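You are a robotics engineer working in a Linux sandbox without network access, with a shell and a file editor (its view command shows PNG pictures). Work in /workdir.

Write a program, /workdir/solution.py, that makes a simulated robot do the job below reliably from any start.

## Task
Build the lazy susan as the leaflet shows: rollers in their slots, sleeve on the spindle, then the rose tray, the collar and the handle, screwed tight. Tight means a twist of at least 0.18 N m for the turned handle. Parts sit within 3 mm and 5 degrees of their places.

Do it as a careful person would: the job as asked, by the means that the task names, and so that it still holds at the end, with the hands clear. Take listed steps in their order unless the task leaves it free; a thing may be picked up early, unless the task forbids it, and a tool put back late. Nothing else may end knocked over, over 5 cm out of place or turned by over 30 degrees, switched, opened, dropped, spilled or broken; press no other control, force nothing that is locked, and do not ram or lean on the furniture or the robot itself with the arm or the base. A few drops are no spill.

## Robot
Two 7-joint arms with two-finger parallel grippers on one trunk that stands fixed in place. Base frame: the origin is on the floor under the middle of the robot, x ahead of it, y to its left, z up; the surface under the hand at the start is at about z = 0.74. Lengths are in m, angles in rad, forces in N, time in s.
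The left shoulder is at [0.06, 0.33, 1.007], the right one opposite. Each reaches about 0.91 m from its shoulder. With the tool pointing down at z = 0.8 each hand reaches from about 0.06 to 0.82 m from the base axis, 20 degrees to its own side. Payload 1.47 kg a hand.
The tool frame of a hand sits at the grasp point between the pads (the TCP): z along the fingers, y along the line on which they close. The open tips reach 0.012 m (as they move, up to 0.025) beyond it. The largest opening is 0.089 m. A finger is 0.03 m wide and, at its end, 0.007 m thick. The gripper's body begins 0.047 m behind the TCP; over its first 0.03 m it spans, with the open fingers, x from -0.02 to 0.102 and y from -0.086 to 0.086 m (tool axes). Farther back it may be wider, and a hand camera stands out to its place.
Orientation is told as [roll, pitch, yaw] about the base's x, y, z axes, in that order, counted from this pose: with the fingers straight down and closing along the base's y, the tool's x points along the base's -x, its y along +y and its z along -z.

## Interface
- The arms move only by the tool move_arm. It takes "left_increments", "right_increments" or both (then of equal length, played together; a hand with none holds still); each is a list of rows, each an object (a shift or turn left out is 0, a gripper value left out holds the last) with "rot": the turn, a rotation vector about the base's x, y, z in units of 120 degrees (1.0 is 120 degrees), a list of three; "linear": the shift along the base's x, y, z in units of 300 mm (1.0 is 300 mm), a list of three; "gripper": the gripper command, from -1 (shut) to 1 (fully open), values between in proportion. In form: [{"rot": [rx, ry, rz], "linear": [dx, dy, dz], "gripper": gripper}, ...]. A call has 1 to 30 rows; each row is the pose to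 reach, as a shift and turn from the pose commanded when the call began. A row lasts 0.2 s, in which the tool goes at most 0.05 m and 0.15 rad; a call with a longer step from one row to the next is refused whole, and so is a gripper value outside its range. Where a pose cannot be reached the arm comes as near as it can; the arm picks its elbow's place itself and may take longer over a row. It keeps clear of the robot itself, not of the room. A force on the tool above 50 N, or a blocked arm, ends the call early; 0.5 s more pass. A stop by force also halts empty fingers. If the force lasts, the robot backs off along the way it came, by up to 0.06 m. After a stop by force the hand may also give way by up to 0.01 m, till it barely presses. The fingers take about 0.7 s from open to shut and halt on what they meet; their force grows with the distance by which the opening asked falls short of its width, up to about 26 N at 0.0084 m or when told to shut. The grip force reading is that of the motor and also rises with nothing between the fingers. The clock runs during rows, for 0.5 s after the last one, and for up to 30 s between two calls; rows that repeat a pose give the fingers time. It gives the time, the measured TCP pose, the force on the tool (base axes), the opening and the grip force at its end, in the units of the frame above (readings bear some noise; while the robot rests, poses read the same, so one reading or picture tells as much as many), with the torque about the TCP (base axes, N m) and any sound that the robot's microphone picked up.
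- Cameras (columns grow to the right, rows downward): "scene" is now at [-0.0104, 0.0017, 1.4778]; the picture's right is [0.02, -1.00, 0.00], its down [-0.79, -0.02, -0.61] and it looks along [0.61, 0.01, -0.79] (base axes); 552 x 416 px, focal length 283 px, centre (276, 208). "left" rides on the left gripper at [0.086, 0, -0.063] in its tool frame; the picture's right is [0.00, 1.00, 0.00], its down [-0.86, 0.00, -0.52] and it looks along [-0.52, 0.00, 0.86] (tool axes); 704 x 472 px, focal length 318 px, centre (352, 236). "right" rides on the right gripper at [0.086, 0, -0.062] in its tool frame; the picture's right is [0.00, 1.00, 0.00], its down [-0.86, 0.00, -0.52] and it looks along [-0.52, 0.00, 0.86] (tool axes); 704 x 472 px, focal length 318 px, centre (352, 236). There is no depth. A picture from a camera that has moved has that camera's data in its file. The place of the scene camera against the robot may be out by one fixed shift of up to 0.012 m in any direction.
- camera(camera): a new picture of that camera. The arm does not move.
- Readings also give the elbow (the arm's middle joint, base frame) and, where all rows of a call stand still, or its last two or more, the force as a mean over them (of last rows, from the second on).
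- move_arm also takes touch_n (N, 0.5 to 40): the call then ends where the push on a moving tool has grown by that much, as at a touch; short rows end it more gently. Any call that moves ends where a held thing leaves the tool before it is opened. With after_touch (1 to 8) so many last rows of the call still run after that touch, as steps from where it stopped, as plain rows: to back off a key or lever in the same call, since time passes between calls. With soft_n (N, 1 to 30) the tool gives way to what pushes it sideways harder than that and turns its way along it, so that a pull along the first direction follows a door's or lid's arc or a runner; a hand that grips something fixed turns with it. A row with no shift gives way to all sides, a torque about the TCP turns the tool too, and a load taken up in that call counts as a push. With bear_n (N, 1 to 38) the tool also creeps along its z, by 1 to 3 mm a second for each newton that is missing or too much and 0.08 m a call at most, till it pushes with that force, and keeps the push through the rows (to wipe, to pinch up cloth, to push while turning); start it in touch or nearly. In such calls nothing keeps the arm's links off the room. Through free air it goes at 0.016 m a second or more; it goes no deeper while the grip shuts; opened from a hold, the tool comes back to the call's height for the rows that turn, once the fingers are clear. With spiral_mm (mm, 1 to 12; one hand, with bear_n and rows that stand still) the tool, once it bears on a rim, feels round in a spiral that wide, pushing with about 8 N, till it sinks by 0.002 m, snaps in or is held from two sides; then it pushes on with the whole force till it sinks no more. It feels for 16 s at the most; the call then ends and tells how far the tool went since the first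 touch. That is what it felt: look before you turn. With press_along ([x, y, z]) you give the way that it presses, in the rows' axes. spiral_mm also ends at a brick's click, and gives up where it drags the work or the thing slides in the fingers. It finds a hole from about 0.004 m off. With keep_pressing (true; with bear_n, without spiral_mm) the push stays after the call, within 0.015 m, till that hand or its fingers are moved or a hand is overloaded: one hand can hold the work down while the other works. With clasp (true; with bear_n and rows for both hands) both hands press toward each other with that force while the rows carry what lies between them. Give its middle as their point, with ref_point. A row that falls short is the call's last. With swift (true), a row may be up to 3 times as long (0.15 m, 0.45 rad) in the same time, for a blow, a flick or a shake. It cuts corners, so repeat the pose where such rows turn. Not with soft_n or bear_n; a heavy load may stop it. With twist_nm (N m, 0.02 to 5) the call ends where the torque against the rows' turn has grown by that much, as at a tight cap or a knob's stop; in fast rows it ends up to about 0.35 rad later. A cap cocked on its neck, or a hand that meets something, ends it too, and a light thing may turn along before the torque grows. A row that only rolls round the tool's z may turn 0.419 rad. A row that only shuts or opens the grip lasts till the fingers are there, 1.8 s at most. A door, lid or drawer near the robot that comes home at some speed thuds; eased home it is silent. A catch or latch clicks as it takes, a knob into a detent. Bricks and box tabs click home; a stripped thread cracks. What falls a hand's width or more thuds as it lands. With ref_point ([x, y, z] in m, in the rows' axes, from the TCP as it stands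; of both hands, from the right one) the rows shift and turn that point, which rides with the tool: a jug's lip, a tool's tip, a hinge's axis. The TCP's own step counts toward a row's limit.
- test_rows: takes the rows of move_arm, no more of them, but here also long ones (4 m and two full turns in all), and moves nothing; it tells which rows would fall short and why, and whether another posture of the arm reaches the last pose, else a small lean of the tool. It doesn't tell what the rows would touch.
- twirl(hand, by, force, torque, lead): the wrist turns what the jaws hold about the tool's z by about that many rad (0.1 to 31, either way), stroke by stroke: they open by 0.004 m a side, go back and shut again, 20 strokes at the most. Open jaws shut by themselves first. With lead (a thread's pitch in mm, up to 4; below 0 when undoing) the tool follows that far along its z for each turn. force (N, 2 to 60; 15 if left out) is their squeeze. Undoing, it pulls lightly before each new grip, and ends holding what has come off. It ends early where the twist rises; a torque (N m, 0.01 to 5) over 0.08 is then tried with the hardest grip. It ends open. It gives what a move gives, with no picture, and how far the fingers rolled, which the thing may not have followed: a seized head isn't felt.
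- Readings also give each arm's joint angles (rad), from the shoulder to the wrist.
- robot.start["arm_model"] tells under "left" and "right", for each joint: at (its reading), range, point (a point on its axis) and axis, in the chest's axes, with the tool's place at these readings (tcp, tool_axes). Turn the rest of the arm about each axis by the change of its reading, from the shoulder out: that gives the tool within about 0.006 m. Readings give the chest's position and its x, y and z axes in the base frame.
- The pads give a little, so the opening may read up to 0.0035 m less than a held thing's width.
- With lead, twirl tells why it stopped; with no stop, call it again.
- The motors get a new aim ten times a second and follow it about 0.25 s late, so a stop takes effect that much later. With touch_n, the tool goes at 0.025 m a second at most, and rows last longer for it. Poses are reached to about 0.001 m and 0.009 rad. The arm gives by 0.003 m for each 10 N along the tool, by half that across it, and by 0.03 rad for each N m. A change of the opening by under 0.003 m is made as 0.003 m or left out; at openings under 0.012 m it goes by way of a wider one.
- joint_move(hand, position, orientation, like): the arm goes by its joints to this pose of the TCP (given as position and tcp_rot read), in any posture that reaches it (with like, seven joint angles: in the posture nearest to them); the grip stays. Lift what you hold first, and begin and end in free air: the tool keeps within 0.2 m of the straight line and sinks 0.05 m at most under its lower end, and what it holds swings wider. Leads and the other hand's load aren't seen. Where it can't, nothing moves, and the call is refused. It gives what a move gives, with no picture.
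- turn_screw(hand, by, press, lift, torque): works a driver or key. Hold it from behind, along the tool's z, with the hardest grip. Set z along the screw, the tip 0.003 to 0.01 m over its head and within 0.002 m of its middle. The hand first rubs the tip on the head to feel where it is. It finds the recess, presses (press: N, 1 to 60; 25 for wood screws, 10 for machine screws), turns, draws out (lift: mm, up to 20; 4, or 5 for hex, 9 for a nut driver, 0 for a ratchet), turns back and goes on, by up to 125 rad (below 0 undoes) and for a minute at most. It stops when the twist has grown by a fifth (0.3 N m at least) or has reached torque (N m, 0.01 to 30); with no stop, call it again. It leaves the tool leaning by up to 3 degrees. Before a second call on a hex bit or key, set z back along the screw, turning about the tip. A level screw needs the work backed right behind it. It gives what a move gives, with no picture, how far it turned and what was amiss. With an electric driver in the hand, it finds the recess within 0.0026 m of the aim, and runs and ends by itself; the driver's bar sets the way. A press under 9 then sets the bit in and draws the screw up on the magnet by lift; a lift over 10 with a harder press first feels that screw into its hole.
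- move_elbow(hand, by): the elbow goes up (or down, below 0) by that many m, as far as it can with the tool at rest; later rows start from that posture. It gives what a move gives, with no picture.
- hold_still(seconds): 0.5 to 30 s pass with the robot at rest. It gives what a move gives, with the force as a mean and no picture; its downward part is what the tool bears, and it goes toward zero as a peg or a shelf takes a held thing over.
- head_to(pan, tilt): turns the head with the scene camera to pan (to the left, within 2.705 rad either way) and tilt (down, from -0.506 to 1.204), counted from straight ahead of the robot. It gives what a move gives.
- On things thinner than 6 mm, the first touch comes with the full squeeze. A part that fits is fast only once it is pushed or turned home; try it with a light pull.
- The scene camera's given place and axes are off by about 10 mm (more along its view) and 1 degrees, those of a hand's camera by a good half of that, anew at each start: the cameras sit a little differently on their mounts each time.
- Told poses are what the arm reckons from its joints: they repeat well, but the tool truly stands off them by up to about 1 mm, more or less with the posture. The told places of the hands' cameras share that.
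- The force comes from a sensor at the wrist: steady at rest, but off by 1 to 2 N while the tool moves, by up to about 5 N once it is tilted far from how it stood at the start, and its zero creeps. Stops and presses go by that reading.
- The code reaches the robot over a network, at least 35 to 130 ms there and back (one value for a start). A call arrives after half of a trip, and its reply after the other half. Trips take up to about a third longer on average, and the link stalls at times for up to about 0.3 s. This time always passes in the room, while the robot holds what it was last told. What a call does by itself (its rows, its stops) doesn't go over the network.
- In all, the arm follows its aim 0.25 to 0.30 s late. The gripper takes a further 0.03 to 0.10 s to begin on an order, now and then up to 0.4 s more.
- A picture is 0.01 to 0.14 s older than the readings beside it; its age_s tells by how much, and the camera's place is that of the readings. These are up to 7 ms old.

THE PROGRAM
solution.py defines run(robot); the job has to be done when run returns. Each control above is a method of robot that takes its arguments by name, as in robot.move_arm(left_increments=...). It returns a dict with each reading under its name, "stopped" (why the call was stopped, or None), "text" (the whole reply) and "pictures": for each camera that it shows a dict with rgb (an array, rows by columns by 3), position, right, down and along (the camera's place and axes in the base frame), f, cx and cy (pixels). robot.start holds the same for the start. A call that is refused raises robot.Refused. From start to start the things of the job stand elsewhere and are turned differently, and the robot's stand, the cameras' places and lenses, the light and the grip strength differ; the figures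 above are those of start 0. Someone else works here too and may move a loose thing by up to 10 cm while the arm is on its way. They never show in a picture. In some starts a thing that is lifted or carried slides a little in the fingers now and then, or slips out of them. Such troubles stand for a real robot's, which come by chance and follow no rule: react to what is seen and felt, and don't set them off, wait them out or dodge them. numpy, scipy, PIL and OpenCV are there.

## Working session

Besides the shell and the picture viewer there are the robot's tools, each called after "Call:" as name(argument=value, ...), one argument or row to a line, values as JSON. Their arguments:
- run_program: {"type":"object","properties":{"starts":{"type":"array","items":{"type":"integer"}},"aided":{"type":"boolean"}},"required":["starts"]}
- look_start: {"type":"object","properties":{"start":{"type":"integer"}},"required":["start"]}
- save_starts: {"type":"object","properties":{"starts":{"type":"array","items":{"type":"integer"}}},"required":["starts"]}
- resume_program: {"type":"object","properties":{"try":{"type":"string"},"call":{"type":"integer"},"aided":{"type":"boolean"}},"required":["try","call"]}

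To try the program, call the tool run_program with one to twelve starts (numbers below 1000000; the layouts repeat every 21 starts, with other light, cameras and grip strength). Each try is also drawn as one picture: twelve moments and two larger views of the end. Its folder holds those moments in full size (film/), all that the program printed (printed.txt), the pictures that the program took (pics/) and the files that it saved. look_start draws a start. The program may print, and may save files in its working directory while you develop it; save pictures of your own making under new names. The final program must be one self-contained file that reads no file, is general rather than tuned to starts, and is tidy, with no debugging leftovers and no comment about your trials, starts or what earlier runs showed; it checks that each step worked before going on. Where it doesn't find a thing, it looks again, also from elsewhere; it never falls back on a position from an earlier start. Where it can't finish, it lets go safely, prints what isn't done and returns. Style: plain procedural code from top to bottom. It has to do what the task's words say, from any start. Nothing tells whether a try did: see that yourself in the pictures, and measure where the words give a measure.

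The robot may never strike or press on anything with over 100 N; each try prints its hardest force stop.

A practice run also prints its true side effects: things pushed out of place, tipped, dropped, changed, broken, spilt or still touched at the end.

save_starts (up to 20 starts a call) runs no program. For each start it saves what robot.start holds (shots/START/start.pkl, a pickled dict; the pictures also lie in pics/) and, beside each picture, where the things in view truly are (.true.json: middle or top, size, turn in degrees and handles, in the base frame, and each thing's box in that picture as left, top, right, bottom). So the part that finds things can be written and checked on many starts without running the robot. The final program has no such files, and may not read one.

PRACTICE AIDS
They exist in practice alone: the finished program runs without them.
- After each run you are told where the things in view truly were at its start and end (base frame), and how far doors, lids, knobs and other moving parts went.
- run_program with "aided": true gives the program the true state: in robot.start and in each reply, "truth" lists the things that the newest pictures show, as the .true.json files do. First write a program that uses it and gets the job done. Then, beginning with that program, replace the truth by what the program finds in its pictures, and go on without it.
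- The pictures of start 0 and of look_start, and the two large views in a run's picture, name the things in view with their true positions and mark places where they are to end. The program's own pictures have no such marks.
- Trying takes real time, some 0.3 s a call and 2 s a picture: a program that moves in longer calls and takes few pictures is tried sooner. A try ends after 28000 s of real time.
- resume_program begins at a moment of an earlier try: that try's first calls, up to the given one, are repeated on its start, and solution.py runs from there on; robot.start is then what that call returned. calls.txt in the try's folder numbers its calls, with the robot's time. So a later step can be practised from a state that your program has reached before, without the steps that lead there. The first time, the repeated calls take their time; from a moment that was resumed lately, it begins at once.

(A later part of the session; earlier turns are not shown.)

```bash
cd /workdir && ls && cat mk.sh && wc -l src/*.py && cat src/p0_head.py src/p1_arm.py
```

```text
__pycache__
dev
mk.sh
pics
runs
shots
solution.py
src
src_v0
start0
v
#!/bin/sh
# mk.sh [extra dev files]: builds solution.py; "mk.sh final" builds it without hooks
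cd /workdir
if [ "$1" = final ]; then cat src/p*.py > solution.py; else cat src/p*.py dev/hooks.py "$@" > solution.py; fi
python3 -m pyflakes solution.py 2>/dev/null | head; python3 -m py_compile solution.py; wc -l solution.py
  268 src/p0_head.py
  133 src/p1_arm.py
  249 src/p2_vision.py
  211 src/p3_find.py
  126 src/p4_plan.py
  373 src/p5_job.py
 1360 total
"""Builds the lazy susan: three rollers, the sleeve, the tray, the collar and the handle.

A pose is a pair of a place and a matrix of axes. A part is a dict of its name, its middle and its axis.
A plate (the board, the rack, the base) is a dict of its name, the middle of its top and its angle.
A shot is a picture with its camera's data. Lengths are in m unless they are said to be in mm.
"""
import itertools
import math

import cv2
import numpy as np
from scipy.ndimage import gaussian_filter1d, map_coordinates
from scipy.spatial.transform import Rotation

HANDS = ('left', 'right')
UP = np.array([0.0, 0.0, 1.0])

# The joint angles that the arms keep to: clear of their stops, of full stretch and of a straight wrist.
JOINT_RANGE = np.array([[-2.0, -1.2, -1.0, 0.6, -2.2, 0.25, -2.85], [2.0, 1.9, 1.0, 2.75, 2.2, 2.7, 2.85]])

# Where a hand waits, clear of the other arm's work and of the scene camera's view.
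PARKS = {'left': np.array([0.24, 0.33, 1.05]), 'right': np.array([0.24, -0.38, 1.05])}

# The gripper and its camera, in the tool's axes.
FULL_OPENING = 0.089
FINGER_ROOM, WRIST_LENGTH, HOVER = 0.014, 0.247, 0.1
TIP_REACH = ([0.0, 0.014, 0.035, 0.06, 0.089], [0.024, 0.02414, 0.02341, 0.02003, 0.01104])
CAMERA_PLACE = np.array([0.0863, 0.0, -0.0629])
CAMERA_AXES = Rotation.from_matrix([[0, -0.8557, -0.5174], [1, 0, 0], [0, -0.5174, 0.8557]]).as_matrix()

# The workplace: the heights of its tops, their half sizes, and places counted from the middle of the board.
TOPS = {'table': 0.74, 'board': 0.746, 'rack': 0.768, 'base': 0.77}
HALF_SIZES = {'board': (0.145, 0.39), 'rack': (0.095, 0.03), 'base': (0.095,), 'tray': (0.125,)}
RACK_PLACE, PEG_PLACE = np.array([-0.02, -0.2, 0.022]), np.array([0.032, -0.3])
TABLE_FRONT, TABLE_SIDE, LEAFLET_FOOT = -0.42, 0.42, 0.165
MAP_ORIGIN, MAP_SHAPE, MAP_CELL = np.array([0.0, -0.7]), (650, 750), 0.002

# Every part is a turned shape, given by its section: (radius, height from its middle) in mm.
SECTIONS = {
    'spindle': [(0, -35.5), (4, -35.5), (4, 34.7), (3.2, 35.5), (0, 35.5)],
    'roller': [(0, -15), (2.5, -15), (2.5, -7), (15, -7), (15, 7), (2.5, 7), (2.5, 15), (0, 15)],
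    'sleeve': [(4.2, -25.7), (8, -25.7), (8.7, -25), (8.7, 25), (8, 25.7), (4.2, 25.7)],
    'tray': [(9.4, -19), (122, -19), (125, -12), (125, 3), (116, 3), (114, -9), (20.4, -9), (20.4, 17), (18, 19),
             (9.4, 19)],
    'collar': [(4.2, -4), (17, -4), (17, 4), (4.2, 4)],
    'handle': [(0, -31), (14.9, -31), (14.6, -28), (12, -24.5), (10.6, -21), (10, -17), (10.8, -12), (12.1, -7),
               (14.7, -2), (17.9, 3.5), (19.2, 8.5), (19.6, 13), (19.2, 17), (18.4, 21.3), (14.8, 25.7), (11.5, 28.6),
               (5.6, 30.3), (0, 30.6)],
}
SECTIONS = {name: np.array(points) / 1000 for name, points in SECTIONS.items()}
SLOT_RADIUS, RACK_PITCH, SLOT_DEPTH, SPINDLE_HEIGHT = 0.062, 0.065, 0.003, 0.071

# How a part can come to rest on a level top: the tilt of its axis in degrees and the height of its middle.
RESTS = {
    'roller': [(90, 0.015), (60, 0.007), (33, 0.014)],
    'sleeve': [(0, 0.0257), (90, 0.0087)],
    'tray': [(0, 0.019)],
    'collar': [(0, 0.004), (90, 0.017)],
    'handle': [(0, 0.031), (84, 0.018)],
}

# The parts in the order of assembly, their number, and those that are the same at both ends.
COUNTS = {'roller': 3, 'sleeve': 1, 'tray': 1, 'collar': 1, 'handle': 1}
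REVERSIBLE = ('roller', 'sleeve', 'collar')

# The height of a part's middle over the base's top when it is in place, and how far above that it first meets something.
SEAT_HEIGHTS = {'sleeve': 0.02575, 'tray': 0.031, 'collar': 0.0555, 'handle': 0.0905}
ENTRIES = {'roller': 0.018, 'sleeve': 0.071, 'tray': 0.059, 'collar': 0.0195, 'handle': 0.0115}

# The handle's thread: its pitch, how far above the seat it begins, and the twists in N m that mean snug and tight.
THREAD_PITCH, THREAD_START, SNUG_TWIST, TIGHT_TWIST = 0.00125, 0.0085, 0.07, 0.28

# Where the pads take a part across its axis: its width and the height there, how far behind the tips that may lie,
# and how many degrees the fingers may lean from the axis.
GRIPS = {
    'roller': (0.03, 0.0, (0.006, 0.002), 90),
    'sleeve': (0.0174, 0.012, (0.01, 0.006, 0.003), 90),
    'tray': (0.0408, 0.008, (0.012, 0.008), 15),
    'collar': (0.034, 0.0005, (0.003, 0.002), 60),
    'handle': (0.039, 0.013, (0.012, 0.006), 90),
}

# How far a part's middle and axis may be from a guess: when it lies anyhow, and when it rests level at a known height.
LOOSE = (0.02, 0.02, 0.005, 0.3, 0.3, 0.3)
LEVEL = (0.02, 0.02, 0.0001, 0.001, 0.001, 0.001)

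state = {}


# ---------------------------------------------------------------- geometry

def unit(vector):
    return vector / np.linalg.norm(vector, axis=-1, keepdims=True)


def heading(angle):
    return np.array([math.cos(angle), math.sin(angle), 0.0])


def angle_between(first, second):
    return math.acos(np.clip(first @ second, -1, 1))


def turn_by(rotation_vector):
    return cv2.Rodrigues(np.asarray(rotation_vector, float))[0]


def turn_between(start, end):
    return Rotation.from_matrix(end @ start.T).as_rotvec()


def axis_frame(axis):
    """Axes with z along the given one and y level."""
    side = np.cross(UP, axis)
    side = unit(side) if np.linalg.norm(side) > 1e-6 else np.array([0.0, 1.0, 0.0])
    return np.column_stack([np.cross(side, axis), side, axis])


def tool_axes(bearing, tilt=0.0):
    """The tool pointing down, its camera side toward the bearing and its fingers tilted that way."""
    return Rotation.from_euler('ZY', [bearing, -tilt]).as_matrix() @ np.diag([1.0, -1.0, -1.0])


def raised(pose, height):
    return pose[0] + height * UP, pose[1]


def tip_reach(opening):
    return float(np.interp(opening, *TIP_REACH))


def make_part(name, middle, axis=UP):
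    return {'name': name, 'middle': np.array(middle, float), 'axis': unit(np.array(axis, float))}


def make_plate(name, place, angle=0.0):
    return {'name': name, 'middle': np.array([*place[:2], TOPS[name]]), 'angle': angle}


def plate_pose(plate):
    return plate['middle'], turn_by(UP * plate['angle'])


def on_plate(plate, points):
    """The points' places in the plate's own level axes."""
    return (points[..., :2] - plate['middle'][:2]) @ plate_pose(plate)[1][:2, :2]


def beyond_edge(offsets, half_size):
    """How far places lie outside a disc (one half size) or a rectangle (two) round the origin."""
    if len(half_size) == 1:
        return np.linalg.norm(offsets, axis=-1) - half_size[0]
    return (abs(offsets) - half_size).max(-1)


def slots_of(plate):
    """The rollers as they would lie in the three slots of the base or the rack."""
    middle, angle = plate['middle'] - SLOT_DEPTH * UP, plate['angle']
    if plate['name'] == 'rack':
        return [make_part('roller', middle + k * RACK_PITCH * heading(angle), heading(angle + math.pi / 2)) for k in (-1, 0, 1)]
    ways = [heading(angle + k * 2 * math.pi / 3) for k in range(3)]
    return [make_part('roller', middle + SLOT_RADIUS * way, way) for way in ways]


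def ground(points):
    """The height of the table, the board, the rack or the base under each point."""
    heights = np.full(points.shape[:-1], TOPS['table'])
    for name, plate in state['plates'].items():
        heights[(beyond_edge(on_plate(plate, points), HALF_SIZES[name]) < 0) & (heights < TOPS[name])] = TOPS[name]
    return heights


def radius_of(name):
    return SECTIONS[name][:, 0].max()


def half_length(name):
    return -SECTIONS[name][0, 1]


def into_tool(part, pose):
    return dict(part, middle=(part['middle'] - pose[0]) @ pose[1], axis=part['axis'] @ pose[1])


def out_of_tool(part, pose):
    return dict(part, middle=pose[0] + pose[1] @ part['middle'], axis=pose[1] @ part['axis'])


def carry_over(pose, part, goal):
    """The pose that stands to the goal as this one stands to the part, turned as little as can be."""
    axis = -goal['axis'] if part['name'] in REVERSIBLE and part['axis'] @ goal['axis'] < 0 else goal['axis']
    turn = Rotation.align_vectors([axis], [part['axis']])[0].as_matrix()
    return goal['middle'] + turn @ (pose[0] - part['middle']), turn @ pose[1]


def misfit(part, other):
    """How far two poses of a part lie apart: the distance and the angle."""
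    angle = angle_between(part['axis'], other['axis'])
    return np.linalg.norm(part['middle'] - other['middle']), min(angle, math.pi - angle) if part['name'] in REVERSIBLE else angle


def alike(part, other, distance, angle):
    return all(np.less(misfit(part, other), (distance, angle)))


def apart(place, other):
    """The level distance between two places."""
    return np.linalg.norm(place[..., :2] - other[..., :2], axis=-1)


def section_rings(part, count=24):
    """The circles through the corners of a part's section, as (corner, point, xyz)."""
    angles = np.linspace(0, 2 * math.pi, count, endpoint=False)
    radius, height = SECTIONS[part['name']].T[:, :, None]
    local = np.stack([radius * np.cos(angles), radius * np.sin(angles), height + 0 * angles], -1)
    return local @ axis_frame(part['axis']).T + part['middle']


def surface_points(part, spacing):
    """Points all over a part's surface, about that far apart."""
    section, rings = SECTIONS[part['name']], []
    for start, end in zip(section, section[1:]):
        for radius, height in np.linspace(start, end, 1 + math.ceil(np.linalg.norm(end - start) / spacing)):
            angles = np.linspace(0, 2 * math.pi, 4 + int(2 * math.pi * radius / spacing), endpoint=False)
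            rings.append(np.column_stack([radius * np.cos(angles), radius * np.sin(angles), height + 0 * angles]))
    return np.vstack(rings) @ axis_frame(part['axis']).T + part['middle']


def inside_part(part, points):
    """Which of the points lie in the part's material."""
    name = part['name']
    cell, half = 0.0002, half_length(name)
    if name not in state['solids']:
        corners = np.round((SECTIONS[name] + [0, half]) / cell).astype(np.int32)
        solid = np.zeros(corners.max(0)[::-1] + 2, np.uint8)
        state['solids'][name] = cv2.erode(cv2.fillPoly(solid, [corners], 1), np.ones((3, 3)), borderValue=1) > 0
        state['solids'][name][0] = False
    solid = state['solids'][name]
    offset = points - part['middle']
    height = offset @ part['axis']
    radius = np.sqrt(np.maximum((offset ** 2).sum(-1) - height ** 2, 0))
    rows = np.clip(np.round((height + half) / cell), 0, solid.shape[0] - 1).astype(int)
    return solid[rows, np.minimum(np.round(radius / cell), solid.shape[1] - 1).astype(int)]


def inside_fingers(points, opening):
    """Which of the points, in the tool's axes, lie in a finger."""
    across, out, back = abs(points[..., 0]), abs(points[..., 1]) - opening / 2, tip_reach(opening) - points[..., 2]
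    pad = (across < 0.0167) & (out < 0.0075) & (back > -0.0005)
    rib = (across < 0.0095) & (out < 0.0145) & (back > 0.011)
    links = (across < 0.02) & (back > 0.04) & (out < 0.055)
    return (out > 0.0002) & (pad | rib | links)


def gripper_points(opening):
    """Points all over the side of the gripper that can meet something, in the tool's axes."""
    finger = [(x, out, 0) for x in (-16, -8, 0, 8, 16) for out in (0.5, 7)]
    finger += [(x, 7, back) for x in (-16, 16) for back in (10, 20, 32, 45)]
    finger += [(0, 14, 11), (-9, 14, 19), (9, 14, 19), (-9, 14, 35), (9, 14, 35)]
    corner = 53 - 0.12 * opening * 1000, 61 + 0.2 * opening * 1000
    finger += [(x, out, back) for x in (-6, 6) for out, back in np.linspace((19, 45), corner, 5)]
    finger = np.array(finger) / 1000 * [1, 1, -1] + [0, opening / 2, tip_reach(opening)]
    body = list(itertools.product((-20, -7, 6, 19, 32), np.linspace(-50, 50, 9), [-47]))
    body += list(itertools.product((-34, 38), (-48, -24, 0, 24, 48), (-100, -150)))
    body += list(itertools.product([-56], (-17, 0, 17), (-80, -120)))
    camera = list(itertools.product((55, 70, 86, 102), (-20, -7, 7, 20), [-47]))
    camera += list(itertools.product([113], (-20, 0, 20), (-65, -90)))
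    return np.vstack([finger, finger * [1, -1, 1], np.array(body + camera) / 1000])


# ---------------------------------------------------------------- the arms

def command(control, **arguments):
    """Calls one of the robot's controls, keeps its readings and tells why it stopped, if it did."""
    state['reply'] = getattr(state['robot'], control)(**arguments)
    return state['reply']['stopped']


def other_hand(hand):
    return 'right' if hand == 'left' else 'left'


def reading(hand, name):
    return np.array(state['reply'][f'{hand}_{name}'])


def tool_pose(hand):
    turn = Rotation.from_euler('xyz', reading(hand, 'tcp_rot')).as_matrix()
    return reading(hand, 'position'), turn @ np.diag([-1.0, 1.0, -1.0])


def arm_chain(hand, joints):
    """For rows of joint angles: the tool's place and axes, and a point and the axis of every joint."""
    start = state['robot'].start
    model = start['arm_model'][hand]
    turn = np.tile(np.array(start['chest axes']).T, (len(joints), 1, 1))
    shift = np.array(start['chest position'])
    points, axes = [], []
    for point, axis, angles in zip(np.array(model['point']), unit(np.array(model['axis'])), (joints - model['at']).T):
        points.append(turn @ point + shift)
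        axes.append(turn @ axis)
        turn = turn @ Rotation.from_rotvec(angles[:, None] * axis).as_matrix()
        shift = points[-1] - turn @ point
    return turn @ model['tcp'] + shift, turn @ np.array(model['tool_axes']).T, np.stack(points, 1), np.stack(axes, 1)


def postures(hand, places, tools):
    """Joint angles for the tool's poses, elbow up, and how awkward each posture is (infinite where out of reach)."""
    side = 1 if hand == 'left' else -1
    wrists = places - WRIST_LENGTH * tools[:, :, 2] - arm_chain(hand, np.zeros((1, 7)))[2][0, 0]
    bearings = np.arctan2(wrists[:, 1], wrists[:, 0])
    joints = np.tile([0.0, 0.4, 0.0, 1.5, 0.0, 1.2, 0.0], (len(places), 1))
    joints[:, 0] = -side * bearings
    joints[:, 6] = side * (np.arctan2(tools[:, 0, 1], -tools[:, 1, 1]) - bearings)
    for _ in range(16):
        place, tool, points, axes = arm_chain(hand, joints)
        turn = Rotation.from_matrix(tools @ tool.transpose(0, 2, 1)).as_rotvec()
        miss = np.concatenate([places - place, 0.3 * turn], 1)
        rates = np.concatenate([np.cross(axes, place[:, None] - points), 0.3 * axes], 2)
        rates[:, 2] = 0
        step = np.linalg.solve(rates @ rates.transpose(0, 2, 1) + 1e-4 * np.eye(7), rates @ miss[..., None])[..., 0]
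        joints = joints + step / np.maximum(1, abs(step).max(1, keepdims=True) / 0.4)
    joints = (joints + math.pi) % (2 * math.pi) - math.pi
    room = np.minimum(joints - JOINT_RANGE[0], JOINT_RANGE[1] - joints)
    reached = (np.linalg.norm(miss, axis=1) < 0.001) & (room > 0).all(1)
    forearm_and_hand = np.stack([(points[:, 3] + points[:, 5]) / 2, points[:, 5], places], 1)
    reached &= apart(forearm_and_hand, PARKS[other_hand(hand)]).min(1) > 0.26
    if 'board' in state['plates']:
        reached &= points[:, 3:, 1].max(1) < state['plates']['board']['middle'][1] + TABLE_SIDE - 0.11
    return joints, np.where(reached, (np.maximum(0, 1 - room / 0.4) ** 2).sum(1), np.inf)


def aimed_pose(hand):
    """The pose last asked of the tool, from which the next rows count; the measured one if it didn't get there."""
    (place, tool), aim = tool_pose(hand), state['aims'].get(hand)
    reached = aim and np.linalg.norm(aim[0] - place) < 0.002 and np.linalg.norm(turn_between(aim[1], tool)) < 0.02
    return aim if reached else (place, tool)


def follow(hand, poses, stride=0.04, **options):
    """Leads the tool through the poses on straight lines. Tells why it stopped, if it did."""
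    steps = [aimed_pose(hand)]
    for place, tool in poses:
        last_place, last_tool = steps[-1]
        shift, turn = place - last_place, turn_between(last_tool, tool)
        count = math.ceil(max(np.linalg.norm(shift) / stride, np.linalg.norm(turn) / 0.13, 0.1))
        steps += [(last_place + shift * k / count, turn_by(turn * k / count) @ last_tool) for k in range(1, count + 1)]
    for first in range(0, len(steps) - 1, 22):
        rows = [{'linear': ((place - steps[first][0]) / 0.3).tolist(),
                 'rot': (turn_between(steps[first][1], tool) / math.radians(120)).tolist()}
                for place, tool in steps[first + 1:first + 23]]
        stopped = command('move_arm', **{f'{hand}_increments': rows}, **options)
        state['aims'][hand] = None if stopped else poses[-1]
        if stopped:
            return stopped
    return None


def gateway(hand, pose):
    """A pose over this one from which the arm can swing across everything on the table, and its joint angles."""
    place, tool = pose
    top = max([TOPS['base'] + SPINDLE_HEIGHT] + [section_rings(part)[..., 2].max() for part in state['parts']])
    load = 0.035 * (reading(hand, 'opening') < 0.08)
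    rise = max(0.0, top + 0.055 + load + WRIST_LENGTH * (1 + tool[2, 2]) - place[2])
    back, shifts = unit((arm_chain(hand, np.zeros((1, 7)))[2][0, 0] - place) * [1, 1, 0]), np.array([0, 0.02, 0.04, 0.07, 0.1, -0.05])
    places = np.vstack([place + rise * UP + shifts[:, None] * back, place])
    joints, awkward = postures(hand, places, np.tile(tool, (len(places), 1, 1)))
    best = np.argmin(np.minimum(awkward, 200) + np.append(20 * abs(shifts), 100))
    return (places[best], tool), joints[best]


def swing(hand, pose):
    """Takes the tool up, across and down to a pose in free air."""
    leave, (arrive, joints) = gateway(hand, tool_pose(hand))[0], gateway(hand, pose)
    if leave[0][2] > tool_pose(hand)[0][2] + 0.005 and follow(hand, [leave]):
        return
    turn = Rotation.from_matrix(arrive[1] @ np.diag([-1.0, 1.0, -1.0])).as_euler('xyz')
    try:
        stopped = command('joint_move', hand=hand, position=arrive[0].tolist(), orientation=turn.tolist(), like=joints.tolist())
    except state['robot'].Refused:
        stopped = follow(hand, [arrive])
    state['aims'][hand] = arrive
    if not stopped and np.linalg.norm(arrive[0] - pose[0]) > 0.001:
        follow(hand, [pose])


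def park(hand):
    if np.linalg.norm(tool_pose(hand)[0] - PARKS[hand]) > 0.02:
        swing(hand, (PARKS[hand], tool_axes(0.0)))


def travel(hand, pose):
    """Swings a hand to a pose with the other one out of the way. Tells if it got there."""
    park(other_hand(hand))
    swing(hand, pose)
    return np.linalg.norm(tool_pose(hand)[0] - pose[0]) < 0.01


def set_opening(hand, opening):
    if abs(reading(hand, 'opening') - opening) > 0.002:
        command('move_arm', **{f'{hand}_increments': [{'gripper': min(1.0, 2 * opening / FULL_OPENING - 1)}]})
```

```bash
cd /workdir && cat src/p2_vision.py
```

```text
# ---------------------------------------------------------------- pictures

def take_picture(camera):
    command('hold_still', seconds=0.5)
    picture = state['robot'].camera(camera=camera)['pictures'][camera]
    axes = Rotation.from_matrix(np.column_stack([picture[way] for way in ('right', 'down', 'along')])).as_matrix()
    shot = {'camera': camera, 'rgb': picture['rgb'].astype(np.float32), 'eye': np.array(picture['position']),
            'axes': axes, 'f': picture['f'], 'centre': np.array([picture['cx'], picture['cy']]) - 0.5}
    if camera in HANDS:
        shot.update(pose=(reading(camera, 'position'), axes @ CAMERA_AXES.T), opening=float(reading(camera, 'opening')))
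        shot = mounted(shot, state['mounts'].get(camera, np.zeros(6)))
    return shot


def mounted(shot, mount):
    """A hand camera's shot with the camera placed by the tool's pose and its error on the mount."""
    place, tool = shot['pose']
    return dict(shot, eye=place + tool @ (CAMERA_PLACE + mount[:3]), axes=tool @ CAMERA_AXES @ turn_by(mount[3:6]))


def project(shot, points):
    seen = (points - shot['eye']) @ shot['axes']
    return seen[..., :2] / np.maximum(seen[..., 2:], 1e-3) * shot['f'] + shot['centre']


def back_project(shot, pixels, height):
    flat = (np.asarray(pixels, float) - shot['centre']) / shot['f']
    rays = np.concatenate([flat, np.ones_like(flat[..., :1])], -1) @ shot['axes'].T
    return shot['eye'] + rays * ((height - shot['eye'][2]) / np.minimum(rays[..., 2], -1e-3))[..., None]


def in_picture(shot, pixels):
    return ((pixels > 3) & (pixels < np.array(shot['rgb'].shape[1::-1]) - 4)).all(-1)


def sample(image, pixels):
    if image.ndim == 3:
        return np.stack([sample(image[..., k], pixels) for k in range(image.shape[2])], -1)
    return map_coordinates(image, [pixels[..., 1], pixels[..., 0]], order=1, mode='nearest', output=np.float32)


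def hidden(shot, points, parts=()):
    """Which of the points the fingers or the given parts hide from the camera."""
    steps = np.concatenate([np.arange(0.0008, 0.01, 0.0008), np.arange(0.01, 0.06, 0.002), np.arange(0.06, 0.2, 0.005)])
    rays = points[:, None] + unit(shot['eye'] - points)[:, None] * steps[:, None]
    blocked = np.zeros(rays.shape[:2], bool)
    for part in parts:
        blocked |= inside_part(part, rays)
    blocked &= steps < np.linalg.norm(shot['eye'] - points, axis=1)[:, None]
    place, tool = shot['pose']
    eye = (shot['eye'] - place) @ tool
    offsets = (points - place) @ tool - eye
    shares = np.minimum((np.linspace(0.017, -0.017, 13) - eye[0]) / np.minimum(offsets[:, :1], -1e-6), 1)
    return blocked.any(1) | inside_fingers(eye + offsets[:, None] * shares[..., None], shot['opening']).any(1)


# ---------------------------------------------------------------- fitting outlines to edges

def picture_normals(shot, points, tangents, outward):
    pixels = project(shot, points)
    normals = unit(project(shot, points + 1e-4 * tangents) - pixels + 1e-12)[:, ::-1] * [1, -1]
    return pixels, normals * np.copysign(1, (normals * (project(shot, points + 1e-4 * outward) - pixels)).sum(1))[:, None]


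def match_edges(shot, image, outline, reach):
    """Pairs an outline's points with the strongest edges within reach pixels: their pixels, normals and weights.

    In an image of one channel only steps up from the inside count, in a colour image any change does.
    """
    pixels, normals = picture_normals(shot, *outline)
    steps = np.arange(-reach - 2, reach + 2.01, 0.25)
    lines = pixels[:, None] + normals[:, None] * steps[:, None]
    sideways = (normals[:, ::-1] * [-1, 1])[:, None]
    slope = 4 * gaussian_filter1d(sum(sample(image, lines + k * sideways) for k in (-1, 0, 1)) / 3, 3, axis=1, order=1)
    strength = np.linalg.norm(slope, axis=2) if image.ndim == 3 else slope
    peaks = (strength[:, 8:-8] >= strength[:, 7:-9]) & (strength[:, 8:-8] > strength[:, 9:-7])
    best = 8 + np.argmax(strength[:, 8:-8] * peaks / (1 + (steps[8:-8] / reach) ** 2), axis=1)
    before, top, after = (strength[np.arange(len(pixels)), best + k] for k in (-1, 0, 1))
    distance = steps[best] + 0.25 * np.clip(0.5 * (before - after) / np.minimum(before - 2 * top + after, -1e-9), -1, 1)
    weights = np.clip(top / 4 - 0.5, 0, 1) * peaks[np.arange(len(pixels)), best - 8] * in_picture(shot, pixels)
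    return pixels + normals * distance[:, None], normals, weights


def edge_errors(shot, points, match):
    return ((project(shot, points) - match[0]) * match[1]).sum(1)


def fit_step(errors, pull, matches, size, reach):
    """The change of size numbers that best clears the edge errors, mismatches aside, and the pull to earlier belief.

    Also gives the share of the outline that then lies on edges.
    """
    weights = np.concatenate([match[2] for match in matches])
    trials = np.vstack([np.zeros(size), 1e-5 * np.eye(size)])
    misses, pulls = np.array([errors(trial) for trial in trials]), np.array([pull(trial) for trial in trials])
    rates, pull_rates = (misses[1:] - misses[0]) / 1e-5, (pulls[1:] - pulls[0]) / 1e-5
    change = np.zeros(size)
    for scale in max(0.4, reach / 5) * np.array([3, 2, 1.5, 1, 1, 1]):
        trusted = rates * weights / (1 + ((misses[0] + change @ rates) / scale) ** 2)
        change = -np.linalg.solve(trusted @ rates.T + pull_rates @ pull_rates.T + 1e-3 * np.eye(size),
                                  trusted @ misses[0] + pull_rates @ pulls[0])
    return change, weights @ (abs(misses[0] + change @ rates) < 0.9) / max(len(weights), 40)


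def part_outline(part, eye):
    """The edges of a part that face the eye: their points, their tangents and the directions out of the part."""
    section, frame = SECTIONS[part['name']], axis_frame(part['axis'])
    eye = (eye - part['middle']) @ frame
    eye_radius, eye_angle = max(math.hypot(*eye[:2]), 1e-6), math.atan2(eye[1], eye[0])
    runs = np.roll(section, -1, 0) - section
    faces = unit(runs)[:, ::-1] * [1, -1]
    rows = []
    for k, (radius, height) in enumerate(section):
        angles = np.linspace(0, 2 * math.pi, int(np.clip(radius * 3500, 20, 100)), endpoint=False)
        sight = np.column_stack([eye_radius * np.cos(angles - eye_angle) - radius, 0 * angles + eye[2] - height])
        front, back = sight @ faces[k] > 0, sight @ faces[k - 1] > 0
        convex = runs[k - 1, 0] * runs[k, 1] > runs[k - 1, 1] * runs[k, 0]
        down_the_bore = faces[k - 1, 0] < -0.99 and front.all() != back.all() and not front.any()
        if radius > 0 and convex and not down_the_bore:
            edge = (front != back) | (front & (faces[k] @ faces[k - 1] < 0.5))
            rows += [[radius, height, angle, 0, 1, 0, *(faces[k] + faces[k - 1])] for angle in angles[edge]]
        if faces[k, 0] > 0.05:
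            count = max(1, round(np.linalg.norm(runs[k]) / 0.002))
            for r, h in section[k] + runs[k] * ((np.arange(count) + 0.5) / count)[:, None]:
                cosine = (r + faces[k, 1] / faces[k, 0] * (h - eye[2])) / eye_radius
                rows += [[r, h, eye_angle + side * math.acos(cosine), runs[k, 0], 0, runs[k, 1], *faces[k]]
                         for side in (1, -1) if abs(cosine) < 1]
    rows = np.array(rows, float).T[..., None]
    radial = np.hstack([np.cos(rows[2]), np.sin(rows[2]), 0 * rows[2]])
    points = radial * rows[0] + UP * rows[1]
    tangents = unit(radial * rows[3] + np.cross(UP, radial) * rows[4] + UP * rows[5])
    return np.array([points @ frame.T + part['middle'], tangents @ frame.T, (radial * rows[6] + UP * rows[7]) @ frame.T])


def visible(shot, outline, parts):
    return outline[:, in_picture(shot, project(shot, outline[0])) & ~hidden(shot, outline[0], parts)]


def clear_outline(shot, part, cover):
    """The stretches of a part's outline that should stand out in a shot: not hidden, off the ground, before no slot."""
    outline = visible(shot, part_outline(part, shot['eye']), [part, *cover])
    clear = outline[0, :, 2] > ground(outline[0]) + 0.001
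    for plate in state['plates'].values():
        for slot in slots_of(plate) if plate['name'] != 'board' and part['name'] == 'roller' else []:
            behind = back_project(shot, project(shot, outline[0]), plate['middle'][2]) - slot['middle']
            behind = behind @ axis_frame(slot['axis'])[:, [2, 1]]
            clear &= np.minimum(beyond_edge(behind, (0.0077, 0.016)), beyond_edge(behind, (0.016, 0.003))) > 0.0012
    return outline[:, clear]


def fit_part(guess, shots, cover=(), doubt=LOOSE, doubt_axes=np.eye(3), reaches=(6, 4, 3, 2)):
    """Moves a part until its outline lies on the edges of the shots, and rates the fit.

    Cover lists what may hide it. Doubt tells how far its middle and its axis may be off along the given axes.
    """
    part = guess
    for reach in reaches:
        outlines = [clear_outline(shot, part, cover) for shot in shots]
        matches = [match_edges(shot, shot['rgb'], outline, reach) for shot, outline in zip(shots, outlines)]
        across = axis_frame(part['axis'])[:, :2]

        def errors(change):
            turn, middle = turn_by(across @ change[3:]), part['middle']
            return np.concatenate([edge_errors(shot, (outline[0] - middle) @ turn.T + middle + change[:3], match)
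                                   for shot, outline, match in zip(shots, outlines, matches)])

        def pull(change):
            middle, axis = part['middle'] + change[:3], turn_by(across @ change[3:]) @ part['axis']
            return 2 * (np.array([middle - guess['middle'], axis - guess['axis']]) @ doubt_axes).ravel() / doubt

        step, quality = fit_step(errors, pull, matches, 5, reach)
        part = dict(part, middle=part['middle'] + step[:3], axis=turn_by(across @ step[3:]) @ part['axis'], quality=quality)
    return part


def plate_outline(plate):
    """The rim of the base or the rack and the edges of its slots, in the form of part_outline."""
    if plate['name'] == 'base':
        rim = [(95 * way[0], 95 * way[1], *way[:2]) for way in map(heading, np.arange(120) * math.pi / 60)]
    else:
        rim = [(along, 30 * side, 0, side) for side in (1, -1) for along in range(-90, 91, 10)]
        rim += [(95 * side, along, side, 0) for side in (1, -1) for along in range(-25, 26, 5)]
    slot = [(7.7 * side, along, -side, 0) for side in (1, -1) for along in (-13.5, -10.5, -7, 7, 10.5, 13.5)]
    slot += [(along, 16 * side, 0, -side) for side in (1, -1) for along in (-4.5, -1.5, 1.5, 4.5)]
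    slot += [(along, 3 * side, 0, -side) for side in (1, -1) for along in (-13.5, -10.5, 10.5, 13.5)]
    pieces = [(np.array(rim), plate['middle'], heading(plate['angle']))]
    pieces += [(np.array(slot), roller['middle'] + SLOT_DEPTH * UP, roller['axis']) for roller in slots_of(plate)]
    points = np.vstack([middle + edge[:, :2] / 1000 @ [way, np.cross(UP, way)] for edge, middle, way in pieces])
    outward = np.vstack([edge[:, 2:] @ [way, np.cross(UP, way)] for edge, _, way in pieces])
    return np.array([points, np.cross(UP, outward), outward])


def fit_plate(plate, shots, cover, reaches):
    """Shifts and turns the base or the rack until its outline lies on the edges of the shots, and rates the fit."""
    for reach in reaches:
        outlines = [visible(shot, plate_outline(plate), cover) for shot in shots]
        matches = [match_edges(shot, shot['rgb'], outline, reach) for shot, outline in zip(shots, outlines)]

        def errors(change):
            turn, middle = turn_by(UP * change[3]), plate['middle']
            return np.concatenate([edge_errors(shot, (outline[0] - middle) @ turn.T + middle + change[:3], match)
                                   for shot, outline, match in zip(shots, outlines, matches)])

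        def pull(change):
            return np.array([(plate['middle'][2] + change[2] - TOPS[plate['name']]) / 0.0004, change[3] / 0.2])

        step, quality = fit_step(errors, pull, matches, 4, reach)
        plate = dict(plate, middle=plate['middle'] + step[:3], angle=plate['angle'] + step[3], quality=quality)
    return plate


def finger_outline(opening):
    """The edges of the two fingers as their own camera sees them, in the tool's axes."""
    edges = [((16.18, 6.79, -4), (16.18, 6.79, -16), (0, 1, 0), 8), ((14.78, 3.5, 0), (14.78, 5.5, 0), (0, 0, 1), 3),
             ((10, 0, -0.23), (-10, 0, -0.23), (0, -1, 0), 8), ((-14.53, 0, -6), (-14.53, 0, -30), (0, -1, 0), 10)]
    if opening < 0.04:
        edges.append(((8.78, 13.6, -25), (8.78, 13.6, -37), (0, 1, 0), 8))
    finger = np.array([[point / 1000, unit(np.subtract(end, start)), outward] for start, end, outward, count in edges
                       for point in np.linspace(start, end, count)]).transpose(1, 0, 2)
    finger[0] += [0, opening / 2 + 0.00011, tip_reach(opening)]
    return np.concatenate([finger, finger * [1, -1, 1]], 1)


def fit_mount(shots):
    """How a hand camera sits on its mount, from shots of the dark fingers at several openings; and the fit's rating."""
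    shots = [dict(shot, pose=(np.zeros(3), np.eye(3)), grey=shot['rgb'].mean(2)) for shot in shots]
    outlines = [finger_outline(shot['opening']) for shot in shots]
    shifts = np.array(list(itertools.product(np.arange(-0.018, 0.0181, 0.0015), repeat=3)))
    contrast = 0
    for shot, outline in zip(shots, outlines):
        nominal, darkness = mounted(shot, np.zeros(6)), cv2.GaussianBlur(np.clip(shot['grey'], 45, 85), (0, 0), 2)
        normals = picture_normals(nominal, *outline)[1]
        pixels = project(nominal, outline[0] - shifts[:, None])
        contrast += (sample(darkness, pixels + 4 * normals) - sample(darkness, pixels - 4 * normals)).sum(1)
    mount = np.concatenate([shifts[np.argmax(contrast)], np.zeros(3 + len(shots))])
    doubt = np.array([0.02] * 3 + [0.03] * 3 + [0.0001] * len(shots))
    for reach in (7, 5, 3, 2, 2):
        matches = [match_edges(mounted(shot, mount), shot['grey'], outline, reach) for shot, outline in zip(shots, outlines)]

        def errors(change):
            trial = mount + change
            return np.concatenate([edge_errors(mounted(shot, trial), outline[0] + np.sign(outline[0]) * [0, wider, 0], match)
                                   for shot, outline, match, wider in zip(shots, outlines, matches, trial[6:])])

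        step, quality = fit_step(errors, lambda change: (mount + change) / doubt, matches, len(mount), reach)
        mount = mount + step
    return mount[:6], quality
```

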